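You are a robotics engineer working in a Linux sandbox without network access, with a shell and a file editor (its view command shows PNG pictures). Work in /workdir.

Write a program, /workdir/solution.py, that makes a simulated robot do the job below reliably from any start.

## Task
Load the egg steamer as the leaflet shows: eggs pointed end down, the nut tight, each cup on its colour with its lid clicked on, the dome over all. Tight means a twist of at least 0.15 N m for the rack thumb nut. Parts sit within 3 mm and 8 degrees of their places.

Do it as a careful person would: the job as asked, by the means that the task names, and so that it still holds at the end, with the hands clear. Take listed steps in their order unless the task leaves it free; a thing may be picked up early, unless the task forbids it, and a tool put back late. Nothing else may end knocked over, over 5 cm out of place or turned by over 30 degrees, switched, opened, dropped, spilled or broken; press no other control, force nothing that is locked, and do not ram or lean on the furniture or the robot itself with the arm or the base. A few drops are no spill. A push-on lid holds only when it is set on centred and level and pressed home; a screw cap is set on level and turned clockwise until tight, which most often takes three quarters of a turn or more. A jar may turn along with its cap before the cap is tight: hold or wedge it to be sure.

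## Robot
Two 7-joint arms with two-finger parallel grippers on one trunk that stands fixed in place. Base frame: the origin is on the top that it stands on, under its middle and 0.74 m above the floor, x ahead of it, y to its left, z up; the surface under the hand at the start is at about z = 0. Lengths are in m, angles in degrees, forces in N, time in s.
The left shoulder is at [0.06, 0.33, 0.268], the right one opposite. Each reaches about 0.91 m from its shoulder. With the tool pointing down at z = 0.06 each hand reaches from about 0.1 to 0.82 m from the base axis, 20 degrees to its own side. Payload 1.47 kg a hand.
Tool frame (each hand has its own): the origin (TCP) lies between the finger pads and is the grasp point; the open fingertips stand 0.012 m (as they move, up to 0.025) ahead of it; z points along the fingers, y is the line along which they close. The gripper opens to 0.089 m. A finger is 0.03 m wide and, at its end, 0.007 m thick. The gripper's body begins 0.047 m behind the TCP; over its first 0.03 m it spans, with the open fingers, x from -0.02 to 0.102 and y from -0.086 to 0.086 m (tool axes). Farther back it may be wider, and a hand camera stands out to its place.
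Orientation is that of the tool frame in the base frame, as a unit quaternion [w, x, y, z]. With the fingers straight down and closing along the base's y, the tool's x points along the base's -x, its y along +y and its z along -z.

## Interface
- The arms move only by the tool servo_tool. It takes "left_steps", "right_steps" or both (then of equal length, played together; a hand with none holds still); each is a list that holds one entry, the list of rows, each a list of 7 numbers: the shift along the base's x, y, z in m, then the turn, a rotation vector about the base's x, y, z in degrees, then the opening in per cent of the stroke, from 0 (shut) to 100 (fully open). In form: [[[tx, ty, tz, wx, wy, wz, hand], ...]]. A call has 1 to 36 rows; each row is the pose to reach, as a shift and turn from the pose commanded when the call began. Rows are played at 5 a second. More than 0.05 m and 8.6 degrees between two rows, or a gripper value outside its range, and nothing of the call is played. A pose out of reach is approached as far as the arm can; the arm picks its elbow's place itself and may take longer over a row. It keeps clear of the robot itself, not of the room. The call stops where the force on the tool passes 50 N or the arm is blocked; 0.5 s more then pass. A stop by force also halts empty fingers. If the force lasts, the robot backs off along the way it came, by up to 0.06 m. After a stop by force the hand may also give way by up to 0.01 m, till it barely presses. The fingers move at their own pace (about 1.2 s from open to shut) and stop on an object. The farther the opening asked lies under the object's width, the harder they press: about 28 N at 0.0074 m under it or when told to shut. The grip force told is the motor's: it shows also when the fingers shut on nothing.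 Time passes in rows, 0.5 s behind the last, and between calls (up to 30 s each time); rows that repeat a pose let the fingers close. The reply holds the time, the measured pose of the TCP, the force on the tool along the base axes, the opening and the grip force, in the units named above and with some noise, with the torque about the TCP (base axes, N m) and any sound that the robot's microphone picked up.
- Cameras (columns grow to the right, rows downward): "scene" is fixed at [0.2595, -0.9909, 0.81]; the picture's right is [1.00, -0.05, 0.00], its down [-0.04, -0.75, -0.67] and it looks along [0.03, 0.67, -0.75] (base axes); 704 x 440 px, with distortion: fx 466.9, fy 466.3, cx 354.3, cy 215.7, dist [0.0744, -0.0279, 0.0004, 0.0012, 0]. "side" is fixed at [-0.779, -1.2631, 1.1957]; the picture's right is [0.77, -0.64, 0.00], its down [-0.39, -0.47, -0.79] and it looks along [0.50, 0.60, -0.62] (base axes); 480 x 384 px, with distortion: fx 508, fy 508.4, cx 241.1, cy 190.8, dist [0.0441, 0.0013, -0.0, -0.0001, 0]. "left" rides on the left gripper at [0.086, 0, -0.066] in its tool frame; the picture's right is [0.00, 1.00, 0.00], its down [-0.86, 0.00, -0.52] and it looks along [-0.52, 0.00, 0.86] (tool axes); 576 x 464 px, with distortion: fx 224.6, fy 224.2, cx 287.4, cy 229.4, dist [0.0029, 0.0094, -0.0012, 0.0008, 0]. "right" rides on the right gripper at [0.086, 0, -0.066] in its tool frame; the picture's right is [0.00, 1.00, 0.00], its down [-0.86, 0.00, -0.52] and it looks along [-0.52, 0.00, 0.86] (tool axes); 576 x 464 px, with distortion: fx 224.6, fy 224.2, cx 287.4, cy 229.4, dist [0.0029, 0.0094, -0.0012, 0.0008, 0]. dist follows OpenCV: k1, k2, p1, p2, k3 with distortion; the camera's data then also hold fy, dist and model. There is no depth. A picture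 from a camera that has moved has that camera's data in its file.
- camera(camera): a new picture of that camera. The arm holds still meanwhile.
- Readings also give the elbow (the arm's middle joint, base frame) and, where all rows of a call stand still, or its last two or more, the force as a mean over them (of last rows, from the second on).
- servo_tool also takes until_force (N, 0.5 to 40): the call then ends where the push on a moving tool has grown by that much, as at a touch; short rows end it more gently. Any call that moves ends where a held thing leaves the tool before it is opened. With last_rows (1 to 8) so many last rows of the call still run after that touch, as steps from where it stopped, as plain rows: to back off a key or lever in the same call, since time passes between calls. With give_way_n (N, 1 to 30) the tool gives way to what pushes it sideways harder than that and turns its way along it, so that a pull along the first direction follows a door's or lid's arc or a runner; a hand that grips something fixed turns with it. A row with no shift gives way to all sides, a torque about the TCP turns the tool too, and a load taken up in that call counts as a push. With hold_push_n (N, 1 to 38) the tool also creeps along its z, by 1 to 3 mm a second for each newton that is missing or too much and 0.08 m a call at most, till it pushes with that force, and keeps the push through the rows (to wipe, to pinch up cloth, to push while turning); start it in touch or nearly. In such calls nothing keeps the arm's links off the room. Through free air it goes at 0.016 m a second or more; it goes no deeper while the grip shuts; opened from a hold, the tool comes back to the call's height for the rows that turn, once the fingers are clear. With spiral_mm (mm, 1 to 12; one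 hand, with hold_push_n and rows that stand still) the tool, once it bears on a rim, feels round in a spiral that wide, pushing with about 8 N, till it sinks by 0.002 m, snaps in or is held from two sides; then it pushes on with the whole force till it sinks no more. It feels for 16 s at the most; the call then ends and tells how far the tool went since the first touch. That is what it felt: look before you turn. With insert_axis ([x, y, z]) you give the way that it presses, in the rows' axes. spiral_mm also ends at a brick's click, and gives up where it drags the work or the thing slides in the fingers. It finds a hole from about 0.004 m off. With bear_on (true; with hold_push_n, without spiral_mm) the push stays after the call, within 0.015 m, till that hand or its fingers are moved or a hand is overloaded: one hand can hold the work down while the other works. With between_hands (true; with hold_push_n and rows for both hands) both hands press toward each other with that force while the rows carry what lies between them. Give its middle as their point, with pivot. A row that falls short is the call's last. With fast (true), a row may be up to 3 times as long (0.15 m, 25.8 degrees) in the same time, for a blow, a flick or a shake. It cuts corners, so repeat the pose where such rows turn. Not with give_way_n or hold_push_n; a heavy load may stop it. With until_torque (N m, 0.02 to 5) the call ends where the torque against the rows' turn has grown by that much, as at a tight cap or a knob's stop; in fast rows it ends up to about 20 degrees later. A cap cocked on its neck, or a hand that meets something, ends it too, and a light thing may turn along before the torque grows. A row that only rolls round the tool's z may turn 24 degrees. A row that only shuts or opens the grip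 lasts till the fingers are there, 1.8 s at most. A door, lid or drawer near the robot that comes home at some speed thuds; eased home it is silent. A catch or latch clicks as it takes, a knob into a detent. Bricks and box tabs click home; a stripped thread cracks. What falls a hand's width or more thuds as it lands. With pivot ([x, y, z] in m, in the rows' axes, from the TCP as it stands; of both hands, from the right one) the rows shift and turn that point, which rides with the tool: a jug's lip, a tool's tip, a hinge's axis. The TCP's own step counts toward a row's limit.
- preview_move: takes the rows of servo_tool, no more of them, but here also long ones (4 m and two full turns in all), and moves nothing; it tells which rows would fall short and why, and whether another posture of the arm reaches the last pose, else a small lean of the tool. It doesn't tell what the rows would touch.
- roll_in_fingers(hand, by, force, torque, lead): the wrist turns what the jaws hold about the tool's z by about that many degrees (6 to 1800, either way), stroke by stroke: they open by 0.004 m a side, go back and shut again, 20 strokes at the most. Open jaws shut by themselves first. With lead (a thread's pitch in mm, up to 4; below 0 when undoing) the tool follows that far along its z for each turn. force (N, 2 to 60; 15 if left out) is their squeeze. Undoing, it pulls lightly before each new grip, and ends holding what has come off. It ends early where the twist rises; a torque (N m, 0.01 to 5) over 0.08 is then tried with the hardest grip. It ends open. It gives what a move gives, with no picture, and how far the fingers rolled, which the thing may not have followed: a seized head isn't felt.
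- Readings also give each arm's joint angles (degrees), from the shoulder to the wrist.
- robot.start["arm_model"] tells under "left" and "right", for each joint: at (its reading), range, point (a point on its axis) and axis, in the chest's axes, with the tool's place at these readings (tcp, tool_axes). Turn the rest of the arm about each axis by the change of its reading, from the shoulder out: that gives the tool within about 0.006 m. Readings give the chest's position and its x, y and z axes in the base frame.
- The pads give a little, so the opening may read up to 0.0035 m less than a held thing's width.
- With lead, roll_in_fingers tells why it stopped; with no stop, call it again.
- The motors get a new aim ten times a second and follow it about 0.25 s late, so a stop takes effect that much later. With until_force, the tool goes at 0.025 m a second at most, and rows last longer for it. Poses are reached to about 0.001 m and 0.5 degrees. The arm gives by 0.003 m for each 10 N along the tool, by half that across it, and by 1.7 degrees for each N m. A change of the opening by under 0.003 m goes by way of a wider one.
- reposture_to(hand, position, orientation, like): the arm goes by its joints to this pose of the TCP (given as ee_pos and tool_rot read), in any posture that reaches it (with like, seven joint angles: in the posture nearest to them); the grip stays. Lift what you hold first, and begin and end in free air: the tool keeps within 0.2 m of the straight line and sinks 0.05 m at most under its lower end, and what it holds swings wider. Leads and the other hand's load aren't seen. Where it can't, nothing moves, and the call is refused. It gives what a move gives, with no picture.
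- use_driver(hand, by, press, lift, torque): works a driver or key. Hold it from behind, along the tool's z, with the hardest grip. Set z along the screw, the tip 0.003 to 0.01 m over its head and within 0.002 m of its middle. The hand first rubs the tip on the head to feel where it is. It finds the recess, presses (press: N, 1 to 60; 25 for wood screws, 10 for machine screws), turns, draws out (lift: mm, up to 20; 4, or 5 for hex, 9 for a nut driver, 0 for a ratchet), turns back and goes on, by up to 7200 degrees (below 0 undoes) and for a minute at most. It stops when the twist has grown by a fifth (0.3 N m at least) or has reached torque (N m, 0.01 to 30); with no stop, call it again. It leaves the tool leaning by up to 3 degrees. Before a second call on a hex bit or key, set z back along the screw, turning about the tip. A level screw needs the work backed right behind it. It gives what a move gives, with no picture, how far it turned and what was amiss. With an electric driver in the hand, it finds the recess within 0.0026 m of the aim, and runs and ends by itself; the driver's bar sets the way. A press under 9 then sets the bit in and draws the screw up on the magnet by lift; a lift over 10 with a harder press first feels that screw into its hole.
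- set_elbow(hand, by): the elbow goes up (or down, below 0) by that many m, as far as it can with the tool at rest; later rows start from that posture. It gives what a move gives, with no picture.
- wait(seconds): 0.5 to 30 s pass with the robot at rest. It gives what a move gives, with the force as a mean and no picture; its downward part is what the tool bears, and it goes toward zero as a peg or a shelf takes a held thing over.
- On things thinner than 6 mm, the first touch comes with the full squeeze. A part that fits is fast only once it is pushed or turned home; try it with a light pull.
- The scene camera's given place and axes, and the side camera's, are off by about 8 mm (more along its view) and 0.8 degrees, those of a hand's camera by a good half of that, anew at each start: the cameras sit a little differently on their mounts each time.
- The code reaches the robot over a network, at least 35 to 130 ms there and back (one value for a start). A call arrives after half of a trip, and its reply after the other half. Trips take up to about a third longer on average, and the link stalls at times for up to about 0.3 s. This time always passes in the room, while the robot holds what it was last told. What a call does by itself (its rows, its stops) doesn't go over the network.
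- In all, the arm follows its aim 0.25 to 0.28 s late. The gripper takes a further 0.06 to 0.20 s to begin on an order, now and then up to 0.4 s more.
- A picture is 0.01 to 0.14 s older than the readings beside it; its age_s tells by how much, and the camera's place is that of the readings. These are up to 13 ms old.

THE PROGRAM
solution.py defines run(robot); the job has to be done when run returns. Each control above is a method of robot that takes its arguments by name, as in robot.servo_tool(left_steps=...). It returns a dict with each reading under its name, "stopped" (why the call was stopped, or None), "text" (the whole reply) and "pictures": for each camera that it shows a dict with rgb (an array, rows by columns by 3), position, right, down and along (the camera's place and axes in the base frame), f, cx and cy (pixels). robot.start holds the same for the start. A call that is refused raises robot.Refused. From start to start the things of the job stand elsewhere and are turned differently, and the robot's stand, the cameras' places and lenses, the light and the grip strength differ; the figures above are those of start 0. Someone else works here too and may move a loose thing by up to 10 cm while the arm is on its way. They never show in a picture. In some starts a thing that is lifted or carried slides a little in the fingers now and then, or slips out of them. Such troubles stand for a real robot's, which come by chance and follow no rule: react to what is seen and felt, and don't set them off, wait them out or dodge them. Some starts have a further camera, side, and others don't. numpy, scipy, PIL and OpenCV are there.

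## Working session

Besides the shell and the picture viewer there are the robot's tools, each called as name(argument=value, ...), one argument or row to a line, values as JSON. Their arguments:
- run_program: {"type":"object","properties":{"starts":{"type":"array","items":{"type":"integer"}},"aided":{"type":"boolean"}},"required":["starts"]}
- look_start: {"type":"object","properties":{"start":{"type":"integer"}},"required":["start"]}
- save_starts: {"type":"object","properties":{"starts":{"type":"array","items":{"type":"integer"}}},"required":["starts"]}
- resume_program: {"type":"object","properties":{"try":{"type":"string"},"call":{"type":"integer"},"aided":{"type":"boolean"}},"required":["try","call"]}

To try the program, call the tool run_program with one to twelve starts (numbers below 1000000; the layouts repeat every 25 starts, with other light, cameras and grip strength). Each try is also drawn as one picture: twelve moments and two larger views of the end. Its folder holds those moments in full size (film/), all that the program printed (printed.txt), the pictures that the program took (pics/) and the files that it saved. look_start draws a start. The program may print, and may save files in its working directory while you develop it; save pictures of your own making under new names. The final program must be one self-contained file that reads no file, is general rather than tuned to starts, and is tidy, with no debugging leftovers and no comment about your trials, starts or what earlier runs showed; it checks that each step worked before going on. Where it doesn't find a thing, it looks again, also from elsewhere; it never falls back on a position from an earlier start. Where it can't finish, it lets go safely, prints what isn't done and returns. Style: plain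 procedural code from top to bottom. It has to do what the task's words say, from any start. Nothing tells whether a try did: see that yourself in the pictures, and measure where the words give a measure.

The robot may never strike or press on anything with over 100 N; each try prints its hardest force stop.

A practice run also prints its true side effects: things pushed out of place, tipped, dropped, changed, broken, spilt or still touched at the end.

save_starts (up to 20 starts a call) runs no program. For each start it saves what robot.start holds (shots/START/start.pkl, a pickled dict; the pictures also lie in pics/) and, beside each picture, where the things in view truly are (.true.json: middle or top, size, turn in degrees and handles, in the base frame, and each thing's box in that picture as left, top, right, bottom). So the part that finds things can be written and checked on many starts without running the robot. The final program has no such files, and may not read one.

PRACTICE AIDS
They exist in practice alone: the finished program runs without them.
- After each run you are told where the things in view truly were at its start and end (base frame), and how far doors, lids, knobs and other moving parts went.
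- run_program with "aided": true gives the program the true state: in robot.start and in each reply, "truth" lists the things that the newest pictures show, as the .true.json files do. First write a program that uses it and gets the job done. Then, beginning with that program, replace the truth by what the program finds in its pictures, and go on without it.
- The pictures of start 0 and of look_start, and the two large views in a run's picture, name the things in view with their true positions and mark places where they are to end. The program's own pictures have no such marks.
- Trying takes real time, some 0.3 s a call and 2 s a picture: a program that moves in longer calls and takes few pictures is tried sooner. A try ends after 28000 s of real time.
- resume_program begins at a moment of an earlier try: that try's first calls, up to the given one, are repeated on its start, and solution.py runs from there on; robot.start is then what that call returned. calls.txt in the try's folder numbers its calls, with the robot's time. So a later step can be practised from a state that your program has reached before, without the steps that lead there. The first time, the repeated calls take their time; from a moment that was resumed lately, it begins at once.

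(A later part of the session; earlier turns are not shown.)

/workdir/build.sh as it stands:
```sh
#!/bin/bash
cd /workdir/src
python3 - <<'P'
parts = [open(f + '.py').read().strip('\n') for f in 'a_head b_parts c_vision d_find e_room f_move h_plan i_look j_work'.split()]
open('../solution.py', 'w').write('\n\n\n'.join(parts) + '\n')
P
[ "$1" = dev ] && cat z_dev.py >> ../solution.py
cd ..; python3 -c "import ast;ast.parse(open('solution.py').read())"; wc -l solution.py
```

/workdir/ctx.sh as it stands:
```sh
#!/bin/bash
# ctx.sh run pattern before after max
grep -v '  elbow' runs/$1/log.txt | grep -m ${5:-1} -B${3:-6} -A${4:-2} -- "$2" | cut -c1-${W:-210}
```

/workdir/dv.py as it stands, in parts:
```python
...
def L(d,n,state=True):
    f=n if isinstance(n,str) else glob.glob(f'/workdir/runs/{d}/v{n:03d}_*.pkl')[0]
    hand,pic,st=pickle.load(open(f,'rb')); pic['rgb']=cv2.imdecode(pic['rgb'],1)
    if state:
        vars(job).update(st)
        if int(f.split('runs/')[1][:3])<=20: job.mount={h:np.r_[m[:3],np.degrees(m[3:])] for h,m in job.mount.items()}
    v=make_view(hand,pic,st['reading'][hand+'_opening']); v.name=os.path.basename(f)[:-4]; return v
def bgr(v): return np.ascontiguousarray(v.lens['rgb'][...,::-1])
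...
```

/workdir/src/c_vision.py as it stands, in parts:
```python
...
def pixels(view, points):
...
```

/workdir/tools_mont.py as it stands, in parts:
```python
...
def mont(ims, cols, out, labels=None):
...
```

View /workdir/runs/028_start112/film.png

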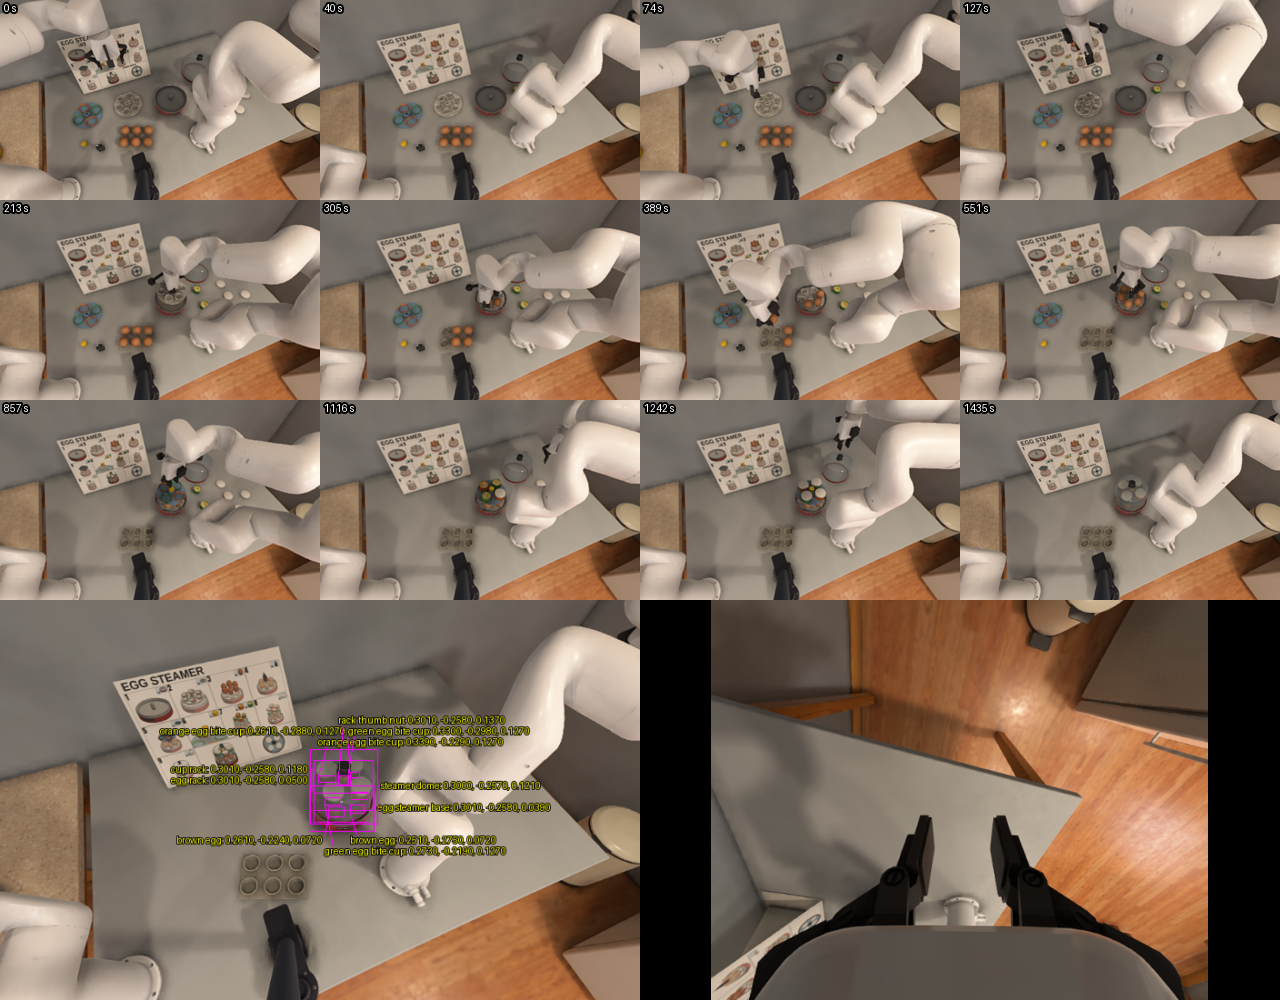

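```bash
cd /workdir; ls runs/028_start112 runs/028_start112/film; ls runs/028_start112/pics | wc -l; grep -n roll_in runs/028_start112/calls.txt | cut -c1-400; tail -90 runs/028_start112/calls.txt | cut -c1-170 | head -20
```

```text
runs/028_start112:
calls.txt
film
film.png
pics
printed.txt
solution.py

runs/028_start112/film:
00_0s.png
01_40s.png
02_74s.png
03_127s.png
04_213s.png
05_305s.png
06_389s.png
07_551s.png
08_857s.png
09_1116s.png
10_1242s.png
11_1435s.png
226
300:300 751.0 s roll_in_fingers
301:301 812.2 s roll_in_fingers
302:302 846.0 s roll_in_fingers
311:311 873.5 s roll_in_fingers
473 1211.3 s servo_tool
474 1217.9 s servo_tool
475 1224.0 s servo_tool
476 1224.1 s camera
477 1228.2 s servo_tool
478 1229.0 s servo_tool
479 1229.8 s servo_tool
480 1230.5 s servo_tool
481 1233.7 s servo_tool
482 1235.2 s servo_tool
483 1238.6 s servo_tool
484 1242.4 s servo_tool
485 1242.5 s camera
486 1245.8 s servo_tool
487 1247.8 s servo_tool
488 1248.5 s servo_tool
489 1249.3 s servo_tool
490 1250.0 s servo_tool
491 1250.1 s camera
492 1251.4 s servo_tool
```

```bash
cd /workdir; ls runs/028_start112/pics | grep png | tail -22 | tr '\n' ' '; echo; ls runs/028_start112/pics | grep png | sed -n 58,72p | tr '\n' ' '; echo; grep -n camera runs/028_start112/calls.txt | tail -14 | tr '\n' ' '; cat tools_mont.py; cat runs/028_start112/pics/$(ls runs/028_start112/pics | grep json | tail -1)
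```

```text
496_right.png 502_right.png 508_right.png 517_right.png 521_right.png 526_right.png 536_right.png 542_right.png 549_right.png 554_right.png 556_right.png 559_right.png 564_right.png 567_right.png 573_right.png 579_right.png 582_right.png 586_right.png 591_right.png 596_right.png 603_right.png 611_right.png 
295_right.png 301_right.png 310_right.png 314_right.png 320_right.png 326_right.png 334_right.png 336_right.png 348_right.png 352_right.png 358_right.png 362_right.png 366_right.png 373_right.png 381_right.png 
498:498 1265.6 s camera 503:503 1283.9 s camera 505:505 1290.3 s camera 508:508 1296.7 s camera 512:512 1307.9 s camera 515:515 1316.2 s camera 521:521 1323.7 s camera 527:527 1332.8 s camera 530:530 1339.4 s camera 534:534 1350.6 s camera 539:539 1363.8 s camera 544:544 1370.6 s camera 550:550 1384.9 s camera 558:558 1421.7 s camera import sys, cv2, numpy as np
def mont(ims, cols, out, labels=None):
    h=max(i.shape[0] for i in ims); w=max(i.shape[1] for i in ims)
    rows=(len(ims)+cols-1)//cols
    M=np.zeros((rows*h,cols*w,3),np.uint8)
    for k,i in enumerate(ims):
        i=i.copy()
        if labels: cv2.putText(i,str(labels[k]),(5,20),0,0.7,(0,255,255),2)
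        M[k//cols*h:k//cols*h+i.shape[0],k%cols*w:k%cols*w+i.shape[1]]=i
    cv2.imwrite(out,M)
{"position": [0.3829, -0.2365, 0.3836], "right": [0.2344, -0.972, -0.0157], "down": [-0.8301, -0.2086, 0.5172], "along": [-0.506, -0.1082, -0.8557], "f": 224.6, "cx": 287.4, "cy": 229.4, "fy": 224.2, "dist": [0.0029, 0.0094, -0.0012, 0.0008, 0], "model": "radial", "age_s": 0.034}
```

```bash
cd /workdir; cp solution.py tmp/solution_028_final.py; ./build.sh dev
```

```text
1602 solution.py
```

run_program(
  starts=[112,108],
  aided=true,
)

```text
start 112: the program ran to its end; ended at 1715 s after 667 calls; force stops 0; side effects: none; picture: runs/029_start112/film.png
truly, at the start (base frame, m): egg steamer base middle [0.301, -0.259, 0.039], turned -101.0 degrees; egg rack middle [0.379, -0.029, 0.01], turned -87.0 degrees; brown egg middle [0.168, 0.047, 0.032], turned -112.0 degrees; brown egg middle [0.146, -0.007, 0.032], turned -112.0 degrees; brown egg middle [0.124, -0.06, 0.032], turned -112.0 degrees; brown egg middle [0.221, 0.026, 0.032], turned -112.0 degrees; brown egg middle [0.2, -0.028, 0.032], turned -112.0 degrees; brown egg middle [0.178, -0.082, 0.032], turned -112.0 degrees; tier post middle [0.187, 0.156, 0.041], turned -90.0 degrees; cup rack middle [0.397, 0.192, 0.01], turned -120.0 degrees; green egg bite cup middle [0.203, -0.423, 0.015], turned -93.0 degrees; orange egg bite cup middle [0.111, -0.421, 0.015], turned -61.0 degrees; green egg bite cup middle [0.312, -0.439, 0.015], turned -73.0 degrees; orange egg bite cup middle [0.182, -0.503, 0.015], turned -111.0 degrees; steamer dome middle [0.445, -0.502, 0.075], turned -88.0 degrees; rack thumb nut middle [0.242, 0.229, 0.009], turned -85.0 degrees
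truly, at the end (base frame, m): egg steamer base middle [0.295, -0.259, 0.039], turned -101.0 degrees; egg rack middle [0.296, -0.259, 0.05], turned -101.0 degrees; brown egg middle [0.256, -0.224, 0.072], turned -172.0 degrees; brown egg middle [0.284, -0.311, 0.072], turned 99.0 degrees; brown egg middle [0.335, -0.295, 0.072], turned 118.0 degrees; brown egg middle [0.245, -0.276, 0.072], turned -117.0 degrees; brown egg middle [0.306, -0.207, 0.072], turned -166.0 degrees; brown egg middle [0.344, -0.243, 0.072], turned -141.0 degrees; tier post middle [0.295, -0.259, 0.101], turned -101.0 degrees; cup rack middle [0.295, -0.259, 0.118], turned 77.0 degrees; green egg bite cup middle [0.27, -0.219, 0.127], turned -119.0 degrees; orange egg bite cup middle [0.336, -0.232, 0.127], turned -2.0 degrees; green egg bite cup middle [0.321, -0.301, 0.127], turned -13.0 degrees; orange egg bite cup middle [0.253, -0.285, 0.127], turned -63.0 degrees; steamer dome middle [0.294, -0.259, 0.121], turned -159.0 degrees; rack thumb nut middle [0.295, -0.259, 0.137], turned -172.0 degrees
egg rack: it is not seen on its seat
egg rack: it is not seen on its seat
egg rack: it is not seen on its seat
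egg: it slipped out of the fingers
cup rack: it slipped out of the fingers
The steamer is loaded.

start 108: the program ran to its end; ended at 1292 s after 488 calls; force stops 0; side effects: none; picture: runs/029_start108/film.png
truly, at the start (base frame, m): egg steamer base middle [0.236, -0.256, 0.039], turned -104.0 degrees; egg rack middle [0.288, -0.023, 0.01], turned -79.0 degrees; brown egg middle [0.095, 0.076, 0.032], turned -92.0 degrees; brown egg middle [0.093, 0.018, 0.032], turned -92.0 degrees; brown egg middle [0.091, -0.04, 0.032], turned -92.0 degrees; brown egg middle [0.153, 0.074, 0.032], turned -92.0 degrees; brown egg middle [0.151, 0.016, 0.032], turned -92.0 degrees; brown egg middle [0.149, -0.042, 0.032], turned -92.0 degrees; tier post middle [0.115, 0.159, 0.041], turned -53.0 degrees; cup rack middle [0.354, 0.224, 0.01], turned -125.0 degrees; green egg bite cup middle [0.083, -0.421, 0.015], turned -63.0 degrees; orange egg bite cup middle [0.121, -0.498, 0.015], turned -114.0 degrees; green egg bite cup middle [0.196, -0.416, 0.015], turned -79.0 degrees; orange egg bite cup middle [0.23, -0.483, 0.015], turned -88.0 degrees; steamer dome middle [0.373, -0.526, 0.075], turned -88.0 degrees; rack thumb nut middle [0.093, 0.206, 0.009], turned -105.0 degrees
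truly, at the end (base frame, m): egg steamer base middle [0.236, -0.256, 0.039], turned -104.0 degrees; egg rack middle [0.237, -0.256, 0.05], turned -104.0 degrees; brown egg middle [0.275, -0.294, 0.072], turned -153.0 degrees; brown egg middle [0.289, -0.241, 0.072], turned -4.0 degrees; brown egg middle [0.187, -0.271, 0.072], turned -106.0 degrees; brown egg middle [0.224, -0.307, 0.072], turned -148.0 degrees; brown egg middle [0.25, -0.205, 0.072], turned -142.0 degrees; tier post middle [0.236, -0.256, 0.101], turned 75.0 degrees; cup rack middle [0.236, -0.256, 0.118], turned -105.0 degrees; green egg bite cup middle [0.26, -0.298, 0.127], turned -61.0 degrees; orange egg bite cup middle [0.193, -0.279, 0.127], turned -3.0 degrees; green egg bite cup middle [0.212, -0.214, 0.127], turned 8.0 degrees; orange egg bite cup middle [0.279, -0.232, 0.127], turned 40.0 degrees; steamer dome middle [0.236, -0.255, 0.121], turned -90.0 degrees; rack thumb nut middle [0.236, -0.256, 0.137], turned -29.0 degrees; cup lid middle [0.279, -0.232, 0.141], turned 10.0 degrees
The steamer is loaded.
```

```bash
cd /workdir; grep -v '  elbow' runs/029_start112/log.txt | grep -v ' look ' | cut -c1-190 | sed -n 1,95p
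```

```text
15    reposture_to left [0.2163, 0.9105, 0.3511] [0.5, -1.0, -0.7]  []
38    reposture_to right [0.2149, -0.9108, 0.3193] [0.8, 0.1, -0.3]  []
117    reposture_to left [0.2169, 0.9108, 0.3513] [0.9, -0.5, -0.6]  []
155 calib left True [2.1, -1.9, -6.7, 93.4, -240.4, 34.6]
155 calib right True [-2.1, 6.0, -11.9, 112.1, -308.7, -260.2]
155 restock []
189    track 1 m0.67 s0.76 [0.6, 0.0, 0.0] y0.0 terr[0.8, -0.3, 0.0] tilt0 yaw-79.0
189 panel -100.99999999999999 terr[0.8, -0.3, 0.0] tilt0 yaw0.0
189 PLAN egg rack right lean 5 w 0.019 off [0.0, 0.0] take 0 leave 180 cost 0.1 [377.6, -28.4, 0.0] call 69
193    sight egg rack m0.99 s0.93 d [0.4, -1.3, 0.0] terr[-1.0, -0.7, 0.0] tilt0 yaw0.5
201    sight egg rack m0.84 s0.79 d [0.2, -0.3, 0.0] terr[-0.8, -1.0, 0.0] tilt0 yaw0.5
203    fingers 0.0 0.0188 28.1
214    held egg rack m0.85 d [-0.4, 0.3, -2.6] tilt0.5 terr[-0.1, -0.5, 1.7] tilt0 yaw0.0
214    track 1 m0.58 s0.39 [-1.2, 0.5, 0.0] y0.0 terr[-0.5, 0.2, 0.0] tilt0 yaw0.0
219    servo_tool right [0.301, -0.2589, 0.1128] [0.6, 0.5, -1.7] TOUCH []
220    servo_tool right [0.3011, -0.259, 0.1115] [0.5, -2.8, -1.8] TOUCH []
240    servo_tool right [0.2948, -0.2621, 0.0769] [-0.7, 3.1, 10.4]  ['the right tool went since the first touch: [-0.0065, -0.0028, -0.0011]']
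240    insert egg rack True [-6.1, -2.9, -0.5] 
242    fingers 0.027 0.0272 0.1
245    track 2 m0.19 s0.87 [-0.4, -0.7, 0.0] y-0.2 terr[5.1, 1.5, 0.0] tilt0 yaw-0.2
245    fit egg rack m0.20 s0.88 [300.1, -259.1, 40.0] terr[5.1, 1.9, 0.0] tilt0 yaw-0.3
267 askew egg rack 3 2 m0.97 tilt0 [294.7, -260.6, 41.2] terr[-0.3, 0.4, 1.2] tilt0 yaw-0.4
267    on_seat egg rack False [3.0, -5.3, 1.2] tilt0.2 terr[-0.3, 0.4, 1.2] tilt0 yaw-0.4
267 !! check_seated Trouble it is not seen on its seat
274 PLAN egg rack right lean 5 w 0.026 off [0.0, 0.0] take 90 leave 90 cost 0.4 [294.7, -260.6, 41.2] call 100
278    sight egg rack m0.98 s0.93 d [-0.0, 0.1, 0.0] terr[-0.3, 0.4, 1.2] tilt0 yaw-0.4
286    sight egg rack m0.82 s0.78 d [0.2, 0.5, 0.0] terr[-0.1, 0.9, 1.2] tilt0 yaw-0.4
288    fingers 0.006999999999999999 0.0261 28.4
293    held egg rack m0.90 d [0.1, 0.3, -0.5] tilt0.3 terr[-0.3, 0.1, 1.4] tilt0 yaw-0.3
293    track 1 m0.24 s0.39 [-0.9, 0.8, 0.0] y0.0 terr[4.6, 2.0, 0.0] tilt0 yaw0.0
298    servo_tool right [0.3017, -0.2586, 0.1146] [-0.3, -0.2, 1.1] TOUCH []
300    servo_tool right [0.3026, -0.2585, 0.1147] [0.1, 0.1, 0.2] TOUCH []
317    servo_tool right [0.3022, -0.2601, 0.1145] [2.0, 0.5, 5.6]  ['the right tool went since the first touch: [-0.0005, -0.001, 0.0]']
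317    insert egg rack False [1.0, -0.9, 38.6] 
320    held egg rack m0.91 d [-0.0, 0.2, -0.0] tilt0.4 terr[-0.7, 0.5, 1.4] tilt0 yaw-0.2
320    track 1 m0.23 s0.39 [-0.5, 0.8, 0.0] y0.0 terr[5.0, 2.1, 0.0] tilt0 yaw0.0
326    servo_tool right [0.3001, -0.2594, 0.1144] [0.2, 0.3, 0.4] TOUCH []
328    servo_tool right [0.3004, -0.2605, 0.1147] [1.2, 0.8, 1.2] TOUCH []
336    servo_tool right [0.2956, -0.2611, 0.0765] [-0.1, -0.7, 0.0]  ['the right tool went since the first touch: [-0.0052, -0.0002, -0.0381]', 'stopped in row 3 (right hand): it sank and be
336    insert egg rack True [-5.5, -1.7, 0.6] 
336    fingers 0.034 0.0337 0.1
340    track 2 m0.23 s0.87 [-1.2, -0.6, 0.0] y-0.2 terr[4.4, 1.6, 0.0] tilt0 yaw-0.2
340    fit egg rack m0.20 s0.88 [300.1, -259.3, 40.0] terr[5.1, 1.7, 0.0] tilt0 yaw-0.4
361 askew egg rack 3 3 m0.94 tilt0 [294.8, -260.6, 41.1] terr[-0.2, 0.4, 1.1] tilt0 yaw-0.0
361    on_seat egg rack False [2.9, -5.2, 1.1] tilt0.3 terr[-0.2, 0.4, 1.1] tilt0 yaw-0.0
361 !! check_seated Trouble it is not seen on its seat
367 PLAN egg rack left lean -5 w 0.026 off [0.0, 0.0] take 90 leave 90 cost 0.9 [294.8, -260.6, 41.1] call 142
379    reposture_to right [0.2164, -0.9105, 0.3211] [0.8, 0.0, 0.0]  []
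397    sight egg rack m0.94 s0.90 d [1.5, -0.1, 0.0] terr[1.3, 0.2, 1.1] tilt0 yaw-0.2
405    sight egg rack m0.93 s0.76 d [0.2, -0.0, 0.0] terr[1.5, 0.2, 1.1] tilt0 yaw-0.2
407    fingers 0.006999999999999999 0.026 28.0
411    held egg rack m0.90 d [-0.3, 0.2, -0.2] tilt0.4 terr[0.7, -0.4, 2.2] tilt0 yaw-0.2
411    track 1 m0.19 s0.33 [-1.9, 0.1, 0.0] y0.0 terr[3.7, 1.4, 0.0] tilt0 yaw0.0
416    servo_tool left [0.3013, -0.2597, 0.1145] [1.2, -1.3, 0.1] TOUCH []
418    servo_tool left [0.3014, -0.2602, 0.1147] [-0.1, 0.2, 1.1] TOUCH []
426    servo_tool left [0.2967, -0.2609, 0.0765] [-0.9, -0.1, -0.1]  ['the left tool went since the first touch: [-0.0054, -0.0007, -0.0381]', 'stopped in row 3 (left hand): it sank and bear
426    insert egg rack True [-4.1, -2.0, 0.8] 
427    fingers 0.034 0.0337 0.1
430    track 2 m0.26 s0.84 [-2.3, -0.7, 0.0] y0.5 terr[2.2, 1.6, 0.0] tilt0 yaw0.5
430    fit egg rack m0.21 s0.84 [299.9, -259.0, 40.1] terr[3.9, 2.0, 0.1] tilt0 yaw-0.6
448    reposture_to left [0.2149, 0.9062, 0.3525] [0.7, 0.5, 0.3]  []
469 askew egg rack 3 3 m0.97 tilt0 [295.5, -260.4, 41.5] terr[-0.5, 0.6, 1.5] tilt0 yaw-0.1
469    on_seat egg rack False [2.6, -4.6, 1.5] tilt0.4 terr[-0.5, 0.6, 1.5] tilt0 yaw-0.1
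469 !! check_seated Trouble it is not seen on its seat
476 PLAN egg rack left lean -10 w 0.019 off [0.0, 0.0] take 0 leave 0 cost 1.6 [295.5, -260.4, 41.5] call 184
488    reposture_to right [0.2168, -0.9114, 0.3205] [-1.3, -0.4, 0.0]  []
505    sight egg rack m0.91 s0.91 d [0.6, -0.8, 0.0] terr[0.1, -0.2, 1.5] tilt0 yaw-0.2
513    sight egg rack m0.83 s0.77 d [0.1, -0.1, 0.0] terr[0.2, -0.3, 1.5] tilt0 yaw-0.4
515    fingers 0.0 0.0189 28.0
519    held egg rack m0.94 d [0.2, 0.4, -0.7] tilt0.3 terr[-0.0, 0.1, 1.7] tilt0 yaw-0.1
519    track 1 m0.51 s0.27 [-3.3, 1.2, 0.0] y0.0 terr[2.3, 2.4, 0.0] tilt0 yaw0.0
523    servo_tool left [0.2966, -0.2571, 0.1125] [-0.7, -2.2, 0.0] TOUCH []
530    servo_tool left [0.2962, -0.2568, 0.0776] [-0.5, -1.5, -0.4] TOUCH []
530    insert egg rack True [-1.4, -1.3, 0.9] 
530    fingers 0.027 0.0272 0.0
534    track 2 m0.91 s0.84 [-1.0, -1.1, 0.0] y-0.1 terr[0.3, 0.3, 0.0] tilt0 yaw-0.1
534    fit egg rack m0.93 s0.84 [296.3, -258.8, 40.5] terr[0.3, 0.2, 0.5] tilt0 yaw-0.1
534    on_seat egg rack True [0.1, 0.0, 0.5] tilt0.2 terr[0.3, 0.2, 0.5] tilt0 yaw-0.1
534    on_seat egg rack True [0.1, 0.0, 0.5] tilt0.2 terr[0.3, 0.2, 0.5] tilt0 yaw-0.1
534 PLAN egg right lean 10 w 0.0424 off [0.0, 0.0] take 24 leave 120 cost 0.5 [221.9, 26.0, 0.0] call 209
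552    reposture_to left [0.2146, 0.9105, 0.3523] [0.2, -0.2, 0.2]  []
568    sight egg m0.92 s1.00 d [-1.6, -0.2, 0.0] terr[-0.7, -0.2, -0.7] tilt0
576    sight egg m0.56 s0.84 d [-0.0, -0.1, 0.0] terr[-0.7, -0.3, -0.7] tilt0
578    fingers 0.0366 0.0407 10.1
591    held egg m0.91 d [-0.0, 0.5, 0.5] tilt0.2 terr[-0.7, 0.2, -0.1] tilt0
591    track 2 m0.92 s0.86 [-1.3, 0.2, 0.0] y0.1 terr[-1.0, 0.4, 0.0] tilt0 yaw0.0
598    servo_tool right [0.2472, -0.2753, 0.09] [-0.8, 1.1, 0.5] TOUCH []
598    insert egg True [-0.1, 0.2, 0.3] 
599    fingers 0.0504 0.0502 0.1
603    track 3 m0.91 s0.86 [0.3, 0.2, 0.0] y-0.0 terr[-0.7, 0.6, 0.0] tilt0 yaw0.0
603    fit egg m0.92 s0.86 [245.3, -275.5, 40.3] terr[-0.7, 0.5, -0.4] tilt0
603    on_seat egg True [-0.2, 0.1, 0.3] tilt0.4 terr[-0.7, 0.5, -0.4] tilt0
603    on_seat egg True [-0.2, 0.1, 0.3] tilt0.4 terr[-0.7, 0.5, -0.4] tilt0
603 PLAN egg right lean 5 w 0.0424 off [0.0, 0.0] take 108 leave 150 cost 0.2 [167.8, 47.7, 0.0] call 237
611    sight egg m0.92 s1.00 d [-0.8, -1.1, 0.0] terr[-1.0, -0.5, -0.7] tilt0
```

```bash
cd /workdir; ./ctx.sh 029_start112 'roll_in' 8 14 1; echo ....; ./ctx.sh 029_start112 'PLAN dome' 0 22 1; echo; grep -h 'fit nut' runs/026_*/log.txt | cut -c1-120 | awk 'NR%2==0'; grep -h -A1 'fit dome' runs/026_*/log.txt | grep -v '^--' | cut -c1-130
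```

```text
1136    track 8 m0.60 s0.43 [0.0, -0.2, 0.0] y-0.1 terr[-0.1, -0.5, 0.0] tilt0 yaw-0.7
1136    tier 3 m0.85 s1.00 tilt0.4 terr[1.1, 0.4, 0.2] tilt0 yaw0.0
1136    fit nut m0.90 s1.00 [296.4, -258.4, 134.2] terr[0.4, 0.6, 0.2] tilt0
1136    on_seat nut True [-0.0, 0.2, 0.0] tilt0.5 terr[0.4, 0.6, 0.2] tilt0
1136    on_seat nut True [-0.0, 0.2, 0.0] tilt0.5 terr[0.4, 0.6, 0.2] tilt0
1142 look 89 upright_over right call 469
1142    track 8 m0.64 s0.38 [-0.8, 0.3, 0.0] y-0.0 terr[-0.9, -0.2, 0.0] tilt0 yaw-0.7
1142    tier 3 m0.80 s1.00 tilt0.4 terr[-0.1, -0.0, 0.1] tilt0 yaw0.1
1211    roll_in_fingers right [0.2958, -0.2588, 0.1605] [-0.6, -0.3, -0.2]  ['fingers rolled: 1080.0', 'strokes: 7']
1272    roll_in_fingers right [0.2956, -0.2584, 0.1585] [0.3, 0.0, 0.0]  ['fingers rolled: 920.0', 'strokes: 6']
1306    roll_in_fingers right [0.2954, -0.2574, 0.1587] [-0.3, 0.1, 0.0]  ['fingers rolled: 191.0', 'strokes: 4', 'stopped: the twist at the wrist rose to the torque asked for']
1307    fingers 0.033600000000000005 0.0334 0.0
1310 look 90 tighten_nut right call 477
1310    track 8 m0.56 s0.38 [0.1, 0.6, 0.0] y-0.1 terr[-0.8, 0.3, 0.0] tilt0 yaw-0.8
1310    tier 3 m0.58 s1.00 tilt0.5 terr[0.2, 0.1, 0.0] tilt0 yaw1.1
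1310    fit nut m0.90 s1.00 [295.6, -258.7, 129.1] terr[0.6, 0.3, 1.1] tilt0
1310    on_seat nut True [-0.3, 0.1, -5.0] tilt0.0 terr[0.6, 0.3, 1.1] tilt0
1310 PLAN cup right lean 10 w 0.0455 off [0.0, 0.0] take 306 leave 96 cost 0.2 [181.8, -502.6, 0.0] call 477
1318 look 91 pick_up right call 481
1318    sight cup m0.86 s1.00 d [-0.0, 0.7, 0.0] terr[-0.2, 1.1, 0.0] tilt0
1325 look 92 pick_up right call 486
1325    sight cup m0.81 s0.89 d [-0.4, 0.6, 0.0] terr[-0.6, 1.7, 0.0] tilt0
1327    fingers 0.041 0.045 9.7
....
1652 PLAN dome right lean 0 w 0.0316 off [0.0, 0.0] take 0 leave 30 cost 0.0 [444.8, -501.8, 0.0] call 640
1656 look 119 pick_up right call 642
1656    sight dome m0.71 s1.00 d [-0.7, -0.1, 0.0] terr[-0.9, 0.1, 0.0] tilt0
1664 look 120 pick_up right call 648
1664    sight dome m0.76 s0.90 d [-0.3, 0.1, 0.0] terr[-1.2, 0.2, 0.0] tilt0
1665    fingers 0.012600000000000004 0.0315 28.1
1681 look 121 set_down right call 656
1681    held dome m0.84 d [-0.2, 0.3, 0.8] tilt0.2 terr[-0.2, 1.0, 1.3] tilt0
1681    track 8 m0.44 s0.43 [0.5, -0.2, 0.0] y-0.0 terr[-0.7, 0.1, 0.0] tilt0 yaw-1.1
1681    tier 11 m0.80 s1.00 tilt0.1 terr[0.4, 0.1, -0.0] tilt0 yaw-0.1
1693    servo_tool right [0.2941, -0.2584, 0.2019] [0.3, 0.2, -1.7] TOUCH []
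1693    insert dome True [-0.8, 0.4, 1.0] 
1694    fingers 0.0396 0.0393 0.0
1701 look 122 check_seated right call 663
1701    track 8 m0.44 s0.42 [-0.8, 1.8, 0.0] y0.0 terr[-2.0, 2.0, 0.0] tilt0 yaw-1.1
1701    tier 11 m0.75 s1.00 tilt0.1 terr[0.6, 0.1, -0.0] tilt0 yaw-0.2
1701    fit dome m0.66 s0.51 [294.7, -258.9, 46.2] terr[0.7, 0.1, 0.2] tilt0
1701    on_seat dome True [0.2, -0.0, 0.2] tilt0.2 terr[0.7, 0.1, 0.2] tilt0
1701    on_seat dome True [0.2, -0.0, 0.2] tilt0.2 terr[0.7, 0.1, 0.2] tilt0
1715    reposture_to right [0.2175, -0.9091, 0.3215] [0.9, 0.3, -0.4]  []
1715 end

820    fit nut m0.93 s1.00 [321.3, -208.4, 128.6] terr[1.3, 0.6, 0.6] tilt0
897    fit nut m0.80 s1.00 [251.3, -247.5, 127.9] terr[0.3, 0.5, -0.1] tilt0
821    fit nut m0.83 s1.00 [284.3, -256.9, 127.6] terr[0.3, 0.1, -0.4] tilt0
903    fit nut m0.86 s1.00 [264.6, -261.7, 134.2] terr[0.6, -0.7, 0.2] tilt0
648    fit nut m0.91 s1.00 [322.7, -268.9, 134.3] terr[-0.3, -0.9, 0.3] tilt0
609    fit nut m0.89 s1.00 [256.6, -263.2, 134.0] terr[-0.4, -0.2, 0.0] tilt0
650    fit nut m0.92 s1.00 [236.7, -263.6, 133.8] terr[0.7, -0.6, -0.2] tilt0
682    fit nut m0.81 s1.00 [360.0, -169.8, 133.9] terr[-1.0, 0.2, -0.1] tilt0
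661    fit nut m0.89 s1.00 [310.8, -285.8, 133.9] terr[-0.2, -0.8, -0.1] tilt0
747    fit nut m0.93 s1.00 [350.1, -168.4, 134.0] terr[1.1, -0.4, 0.0] tilt0
653    fit nut m0.78 s1.00 [353.1, -267.0, 134.1] terr[0.1, -1.0, 0.1] tilt0
680    fit nut m0.92 s1.00 [280.5, -132.1, 133.9] terr[0.5, -0.1, -0.1] tilt0
1284    fit dome m0.70 s0.48 [320.6, -208.2, 45.9] terr[-0.4, -0.2, -0.1] tilt0
1284    on_seat dome True [-1.1, 0.1, -0.1] tilt0.3 terr[-0.4, -0.2, -0.1] tilt0
1301    fit dome m0.72 s0.51 [251.6, -247.6, 46.0] terr[-1.4, -0.6, 0.0] tilt0
1301    on_seat dome True [-0.6, 0.3, 0.0] tilt0.5 terr[-1.4, -0.6, 0.0] tilt0
1291    fit dome m0.60 s0.49 [283.8, -257.8, 46.0] terr[-1.2, -0.8, 0.0] tilt0
1291    on_seat dome True [0.1, -0.3, 0.0] tilt0.5 terr[-1.2, -0.8, 0.0] tilt0
1471    fit dome m0.60 s0.50 [264.8, -261.0, 45.9] terr[-1.2, -1.0, -0.1] tilt0
1471    on_seat dome True [0.4, 0.1, -0.1] tilt0.5 terr[-1.2, -1.0, -0.1] tilt0
1266    fit dome m0.74 s0.53 [322.5, -267.8, 46.0] terr[-0.5, -0.8, 0.0] tilt0
1266    on_seat dome True [-2.2, -0.3, 0.0] tilt0.3 terr[-0.5, -0.8, 0.0] tilt0
1182    fit dome m0.69 s0.48 [256.0, -263.2, 46.1] terr[-1.0, -0.2, 0.1] tilt0
1182    on_seat dome True [-0.1, -0.4, 0.1] tilt0.5 terr[-1.0, -0.2, 0.1] tilt0
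1255    fit dome m0.64 s0.56 [235.8, -263.5, 46.1] terr[-0.2, -0.5, 0.1] tilt0
1255    on_seat dome True [0.2, -0.3, 0.1] tilt0.1 terr[-0.2, -0.5, 0.1] tilt0
1322    fit dome m0.80 s0.57 [361.1, -169.9, 46.0] terr[0.1, 0.1, 0.0] tilt0
1322    on_seat dome True [-0.5, 0.1, 0.0] tilt0.1 terr[0.1, 0.1, 0.0] tilt0
1298    fit dome m0.69 s0.56 [311.2, -285.5, 46.2] terr[-0.8, 0.5, 0.2] tilt0
1298    on_seat dome True [-0.1, 0.3, 0.2] tilt0.4 terr[-0.8, 0.5, 0.2] tilt0
1336    fit dome m0.65 s0.50 [349.1, -169.1, 46.2] terr[0.1, -0.1, 0.2] tilt0
1336    on_seat dome True [0.1, -0.5, 0.2] tilt0.3 terr[0.1, -0.1, 0.2] tilt0
1214    fit dome m0.66 s0.52 [352.8, -268.1, 45.9] terr[0.8, -0.1, -0.1] tilt0
1214    on_seat dome True [2.7, -0.2, -0.1] tilt0.1 terr[0.8, -0.1, -0.1] tilt0
1271    fit dome m0.83 s0.56 [281.5, -132.3, 46.1] terr[-0.5, -0.3, 0.1] tilt0
1271    on_seat dome True [-0.1, 0.8, 0.1] tilt0.2 terr[-0.5, -0.3, 0.1] tilt0
```

```bash
cd /workdir; python3 - <<'E'
import cv2
from tools_mont import mont
d='runs/028_start112/pics/'
ims=[cv2.imread(d+f'{n}_right.png')[:400] for n in (326,334,336,348,549,554,556,559,564)]
mont(ims,3,'tmp/m.png',labels=(326,334,336,348,549,554,556,559,564))
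E
sed -n 295,318p runs/028_start112/calls.txt | tr '\n' ';'
```

```text
295 680.5 s camera;296 684.6 s servo_tool;297 685.3 s servo_tool;298 686.1 s servo_tool;299 686.8 s servo_tool;300 751.0 s roll_in_fingers;301 812.2 s roll_in_fingers;302 846.0 s roll_in_fingers;303 847.1 s servo_tool;304 850.6 s servo_tool;305 850.7 s camera;306 853.5 s servo_tool;307 856.8 s servo_tool;308 856.8 s camera;309 860.7 s servo_tool;310 861.5 s servo_tool;311 873.5 s roll_in_fingers;312 874.5 s servo_tool;313 877.6 s servo_tool;314 877.7 s camera;315 883.0 s servo_tool;316 883.9 s set_elbow;317 885.3 s servo_tool;318 885.3 s camera;
```

```bash
cd /workdir; ls runs/027_start53/v*look_at* | tail -14 | xargs -n1 basename | tr '\n' ' '; echo; ls runs/027_start67/v*look_at* | xargs -n1 basename| tr '\n' ' '; echo; grep -h 'INJECT\|askew' runs/027_*/log.txt | cut -c1-150
```

```text
v077_look_at.pkl v078_look_at.pkl v085_look_at.pkl v086_look_at.pkl v087_look_at.pkl v096_look_at.pkl v097_look_at.pkl v098_look_at.pkl v109_look_at.pkl v110_look_at.pkl v111_look_at.pkl v136_look_at.pkl v137_look_at.pkl v138_look_at.pkl 
v016_look_at.pkl v019_look_at.pkl v020_look_at.pkl v021_look_at.pkl v023_look_at.pkl v024_look_at.pkl v025_look_at.pkl v032_look_at.pkl v033_look_at.pkl v034_look_at.pkl v045_look_at.pkl v046_look_at.pkl v047_look_at.pkl v058_look_at.pkl v059_look_at.pkl v060_look_at.pkl v069_look_at.pkl v070_look_at.pkl v071_look_at.pkl v078_look_at.pkl v079_look_at.pkl v080_look_at.pkl v085_look_at.pkl v086_look_at.pkl v087_look_at.pkl v088_look_at.pkl v089_look_at.pkl v090_look_at.pkl v097_look_at.pkl v098_look_at.pkl v099_look_at.pkl v106_look_at.pkl v107_look_at.pkl v108_look_at.pkl v119_look_at.pkl v120_look_at.pkl v121_look_at.pkl v124_look_at.pkl v125_look_at.pkl v126_look_at.pkl v128_look_at.pkl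 v129_look_at.pkl v130_look_at.pkl v140_look_at.pkl v141_look_at.pkl v142_look_at.pkl 
204 INJECT egg rack h0.028
226 askew egg rack 3 2 m0.95 tilt0 [385.1, 44.3, 0.0] terr[-0.9, 0.3, 0.0] tilt0 yaw0.5
287 INJECT egg h0.003
309 askew egg 3 5 m0.87 tilt0 [225.3, 102.0, 0.0] terr[-0.7, -0.0, -0.7] tilt0
423 INJECT egg h0.075
453 askew egg 3 4 m0.32 tilt88 [155.8, 123.2, 22.8] terr[-63.2, 79.2, 22.1] tilt0
684 askew egg 3 5 m0.34 tilt93 [154.2, 120.2, 26.6] terr[-64.8, 76.2, 25.9] tilt0
212 INJECT egg rack h0.055
236 askew egg rack 3 2 m0.99 tilt0 [344.5, -27.4, 0.0] terr[-0.5, -0.4, 0.0] tilt0 yaw0.5
298 INJECT egg h0.001
320 askew egg 3 5 m0.95 tilt0 [191.5, 59.1, 0.0] terr[0.5, 0.1, -0.7] tilt0
432 INJECT egg h0.067
455 askew egg 3 5 m0.94 tilt0 [186.9, 0.9, 0.0] terr[-0.1, -0.1, -0.7] tilt0
575 INJECT egg h0.015
598 askew egg 3 4 m0.94 tilt0 [182.8, -57.1, 0.0] terr[-0.2, -0.1, -0.7] tilt0
716 INJECT post h0.027
753 askew post 3 5 m0.79 tilt0 [65.5, 95.3, 0.0] terr[0.5, 0.3, 0.0] tilt0 yaw-0.1
827 INJECT cup rack h0.063
848 askew cup rack 3 2 m0.80 tilt0 [341.5, 213.4, 0.0] terr[-0.5, -0.6, 0.0] tilt0 yaw0.2
939 INJECT nut h0.068
972 askew nut 3 2 m0.83 tilt0 [105.5, 210.1, 0.0] terr[0.5, -0.9, 0.0] tilt0
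1249 INJECT cup h0.036
1271 askew cup 3 2 m0.80 tilt0 [162.5, -517.6, 0.0] terr[0.5, -0.6, 0.0] tilt0
1390 INJECT cup h0.019
1426 askew cup 3 1 m0.04 tilt24 [187.1, -401.0, -13.2] terr[21.1, 56.0, -11.2] tilt87
1662 askew cup 3 1 m0.06 tilt9 [185.0, -415.4, -15.8] terr[19.0, 41.6, -13.8] tilt87
207 INJECT egg rack h0.059
231 askew egg rack 3 2 m0.99 tilt0 [288.4, -22.4, 0.0] terr[-0.6, 0.6, 0.0] tilt0 yaw-0.5
294 INJECT egg h0.068
319 askew egg 3 5 m0.22 tilt32 [160.8, 56.9, -8.4] terr[9.8, 40.9, -9.1] tilt0
566 askew egg 3 5 m0.25 tilt53 [183.3, 65.2, 10.8] terr[32.3, 49.2, 10.1] tilt0
204 INJECT egg rack h0.028
226 askew egg rack 3 2 m0.99 tilt0 [384.6, 85.2, 0.0] terr[-0.4, 0.2, 0.0] tilt0 yaw-0.2
288 INJECT egg h0.016
311 askew egg 3 5 m0.90 tilt0 [194.8, 55.3, 0.0] terr[-0.2, 0.3, -0.7] tilt0
413 INJECT egg h0.001
436 askew egg 3 5 m0.92 tilt0 [195.3, -61.4, 0.0] terr[0.3, 0.6, -0.7] tilt0
551 INJECT egg h0.068
573 askew egg 3 3 m0.30 tilt61 [187.6, -78.5, 5.3] terr[49.6, -16.5, 4.6] tilt0
812 askew egg 3 3 m0.22 tilt69 [184.2, -19.0, 14.5] terr[46.2, 43.0, 13.8] tilt0
205 INJECT egg rack h0.047
229 askew egg rack 3 2 m0.98 tilt0 [378.0, -29.4, 0.0] terr[-1.0, -0.4, 0.0] tilt0 yaw-0.4
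290 INJECT egg h0.005
314 askew egg 3 5 m0.96 tilt0 [166.9, 46.2, 0.0] terr[-0.1, -0.8, -0.7] tilt0
423 INJECT egg h0.027
447 askew egg 3 5 m0.95 tilt0 [146.7, -7.2, 0.0] terr[-0.3, -1.2, -0.7] tilt0
558 INJECT egg h0.053
582 askew egg 3 4 m0.28 tilt94 [118.0, -80.6, 19.1] terr[-61.0, 1.4, 18.4] tilt0
821 askew egg 3 4 m0.21 tilt32 [200.2, -66.2, 1.4] terr[21.2, 15.8, 0.7] tilt0
203 INJECT egg rack h0.036
226 askew egg rack 3 3 m0.97 tilt0 [433.4, 8.0, 0.0] terr[-0.6, -0.0, 0.0] tilt0 yaw0.4
262 askew egg rack 3 3 m0.98 tilt0 [433.5, 8.3, 0.0] terr[-0.5, 0.3, 0.0] tilt0 yaw0.3
329 INJECT egg h0.014
350 askew egg 3 5 m0.90 tilt0 [132.8, 21.4, 0.0] terr[-0.2, -0.6, 0.3] tilt2
451 INJECT egg h0.022
471 askew egg 3 5 m0.88 tilt14 [137.6, 19.1, 1.0] terr[5.6, -4.9, 5.3] tilt12
588 INJECT egg h0.002
611 askew egg 3 4 m0.93 tilt0 [157.2, -30.6, 0.0] terr[0.2, -0.6, -0.7] tilt0
728 askew egg 3 6 m0.94 tilt9 [360.4, -240.3, 40.8] terr[-1.6, 4.7, 3.1] tilt9
806 INJECT post h0.043
867 askew post 3 5 m0.78 tilt0 [161.7, 162.1, 0.0] terr[-0.3, -0.9, 0.0] tilt0 yaw-0.3
968 askew post 3 6 m0.44 tilt0 [312.4, -264.1, 58.7] terr[-0.6, -0.1, -1.3] tilt0 yaw1.2
1010 askew post 3 6 m0.57 tilt1 [312.5, -263.9, 59.5] terr[-0.5, 0.1, -0.5] tilt0 yaw0.4
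1085 INJECT cup rack h0.022
1170 askew cup rack 3 2 m0.80 tilt0 [415.4, 224.3, 0.0] terr[-0.6, -0.7, 0.0] tilt0 yaw-0.0
1272 INJECT nut h0.071
1293 askew nut 3 2 m0.36 tilt89 [188.2, 199.8, 10.7] terr[9.2, -1.2, 15.7] tilt86
1389 askew nut 3 2 m0.48 tilt15 [178.0, 204.0, 3.6] terr[-1.0, 3.0, 8.6] tilt86
1440 askew nut 3 2 m0.45 tilt7 [177.5, 202.8, 3.0] terr[-1.5, 0.8, 8.0] tilt86
1541 askew nut 3 2 m0.41 tilt7 [178.4, 202.1, 1.3] terr[-0.6, 0.1, 6.3] tilt86
1666 askew nut 3 2 m0.48 tilt14 [177.4, 203.9, 2.9] terr[-1.6, 1.9, 7.9] tilt86
```

```bash
cd /workdir; for f in runs/02[0-69]_*/log.txt; do grep -B12 'it slipped' $f | grep -E 'PLAN|left the tool|fingers|servo_tool|slipped' | tail -4 | cut -c1-250 | sed "s|^|$(echo $f | cut -d/ -f2) |" ; done 2>/dev/null | grep -v 'fingers 0' | head -60
```

```text
021_start3 526 PLAN cup rack right lean 5 w 0.026 take 270 leave 90 cost 1.1 [342.1, 214.9, 0.0] call 227
021_start3 547 !! play Trouble it slipped out of the fingers
022_start15 749    servo_tool left [0.4133, 0.2779, 0.2149] [0.0, 0.0, 0.3]  ['heard: thud']
022_start15 750 !! play Trouble it slipped out of the fingers
026_start27 377    servo_tool right [0.1142, 0.0046, 0.1155] [1.0, 0.3, -0.5]  ['stopped in row 9 (right hand): the held thing left the tool; the commanded pose is now the measured one']
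026_start27 378 !! play Trouble it slipped out of the fingers
026_start31 1179 PLAN dome right lean 0 w 0.0316 off [0.0, 0.0] take 0 leave 18 cost 0.0 [448.4, -475.4, 0.0] call 453
026_start31 1194 !! play Trouble it slipped out of the fingers
026_start40 348 PLAN egg right lean 5 w 0.0424 off [0.0, 0.0] take 54 leave 150 cost 0.2 [209.2, 69.3, 0.0] call 132
026_start40 368 !! play Trouble it slipped out of the fingers
029_start112 997    servo_tool right [0.3857, 0.1756, 0.1036] [-0.3, 0.5, 0.0]  ['stopped in row 9 (right hand): the held thing left the tool; the commanded pose is now the measured one']
029_start112 998 !! play Trouble it slipped out of the fingers
```

```bash
cd /workdir; for f in runs/0{21,22,23,24,25,26,29}_*/log.txt; do grep -B5 -A9 'Trouble it slipped' $f | grep -E 'fingers [0-9]|left the tool|thud|slipped|askew' | cut -c1-150 | sed "s|^|$(echo $f | cut -d/ -f2) |" ; done 2>/dev/null | head -70
```

```text
021_start3 545    fingers 0.006999999999999999 0.0259 24.1
021_start3 547 !! play Trouble it slipped out of the fingers
021_start3 548    servo_tool right [0.3441, 0.2136, 0.0626] [0.0, 0.2, 0.0]  ['stopped in row 1 (right hand): the held thing left the tool; the commanded pose is
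021_start3 548 !! play Trouble stopped in row 1 (right hand): the held thing left the tool; the commanded pose is now the measured one
021_start3 568 askew cup rack 3 2 m0.79 tilt0 [342.8, 216.2, 0.0] terr[-0.2, 0.2, 0.0] tilt0 yaw0.0
022_start15 740    fingers 0.006999999999999999 0.0258 26.7
022_start15 749    servo_tool left [0.4133, 0.2779, 0.2149] [0.0, 0.0, 0.3]  ['heard: thud']
022_start15 750    fingers 0.034 0.0338 0.1
022_start15 750 !! play Trouble it slipped out of the fingers
022_start15 772 askew cup rack 3 2 m0.81 tilt0 [412.6, 278.3, 0.0] terr[-0.4, 1.3, 0.0] tilt0 yaw0.1
026_start27 372    fingers 0.0366 0.0421 16.5
026_start27 377    servo_tool right [0.1142, 0.0046, 0.1155] [1.0, 0.3, -0.5]  ['stopped in row 9 (right hand): the held thing left the tool; the commanded pose i
026_start27 378    fingers 0.0504 0.0501 0.0
026_start27 378 !! play Trouble it slipped out of the fingers
026_start27 397 askew egg 3 5 m0.91 tilt24 [120.4, -0.9, 2.3] terr[12.4, -3.9, 11.6] tilt26
026_start31 1191    fingers 0.012600000000000004 0.0316 21.0
026_start31 1194    fingers 0.0396 0.0394 0.2
026_start31 1194 !! play Trouble it slipped out of the fingers
026_start31 1214 askew dome 3 2 m0.63 tilt0 [448.2, -486.3, 0.0] terr[-0.8, -0.3, 0.0] tilt0
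026_start40 234    fingers 0.0 0.0187 25.1
026_start40 240    servo_tool right [0.3843, 0.1267, 0.124] [0.2, -0.3, 0.2]  ['stopped in row 13 (right hand): the held thing left the tool; the commanded pose i
026_start40 241    fingers 0.027 0.0269 0.0
026_start40 241 !! play Trouble it slipped out of the fingers
026_start40 262 askew egg rack 3 2 m0.98 tilt0 [381.1, 126.9, 0.0] terr[0.1, -0.1, 0.0] tilt0 yaw-0.2
026_start40 365    fingers 0.0366 0.0408 12.1
026_start40 368    fingers 0.0504 0.0503 0.0
026_start40 368 !! play Trouble it slipped out of the fingers
026_start40 388 askew egg 3 5 m0.93 tilt8 [213.3, 65.9, 1.2] terr[4.3, -3.1, 3.5] tilt8
029_start112 794    fingers 0.0366 0.0419 13.6
029_start112 800    servo_tool right [0.1792, -0.0811, 0.137] [0.7, 0.2, -0.3]  ['stopped in row 13 (right hand): the held thing left the tool; the commanded pose 
029_start112 802    fingers 0.0504 0.0505 0.1
029_start112 802 !! play Trouble it slipped out of the fingers
029_start112 823 askew egg 3 2 m0.85 tilt26 [172.8, -73.3, 4.8] terr[-7.2, 12.7, 14.1] tilt27
029_start112 992    fingers 0.0 0.0187 27.8
029_start112 997    servo_tool right [0.3857, 0.1756, 0.1036] [-0.3, 0.5, 0.0]  ['stopped in row 9 (right hand): the held thing left the tool; the commanded pose i
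029_start112 998    fingers 0.027 0.027 0.0
029_start112 998 !! play Trouble it slipped out of the fingers
029_start112 1019 askew cup rack 3 2 m0.61 tilt0 [394.1, 183.6, 0.0] terr[0.1, -0.4, 0.0] tilt0 yaw-0.4
```

```bash
cd /workdir; export OMP_NUM_THREADS=1; python3 - <<'E'
from dv import *
ims=[]
for d,ns,at in (('027_start67',(106,107,108,119,120,121),(0.179,0.202,0.013)),('027_start53',(109,110,111,136,137,138),(0.166,-0.457,0.023))):
    for n in ns:
        v=L(d,n); c=pixels(v,np.array(at)); r=int(0.04*224/np.linalg.norm(v.eye-at))
        im=cv2.getRectSubPix(bgr(v),(2*r,2*r),tuple(map(float,c))); ims.append(cv2.resize(im,(210,210),interpolation=cv2.INTER_CUBIC))
mont(ims,6,'tmp/m.png')
E
```

```text
(no output)
```

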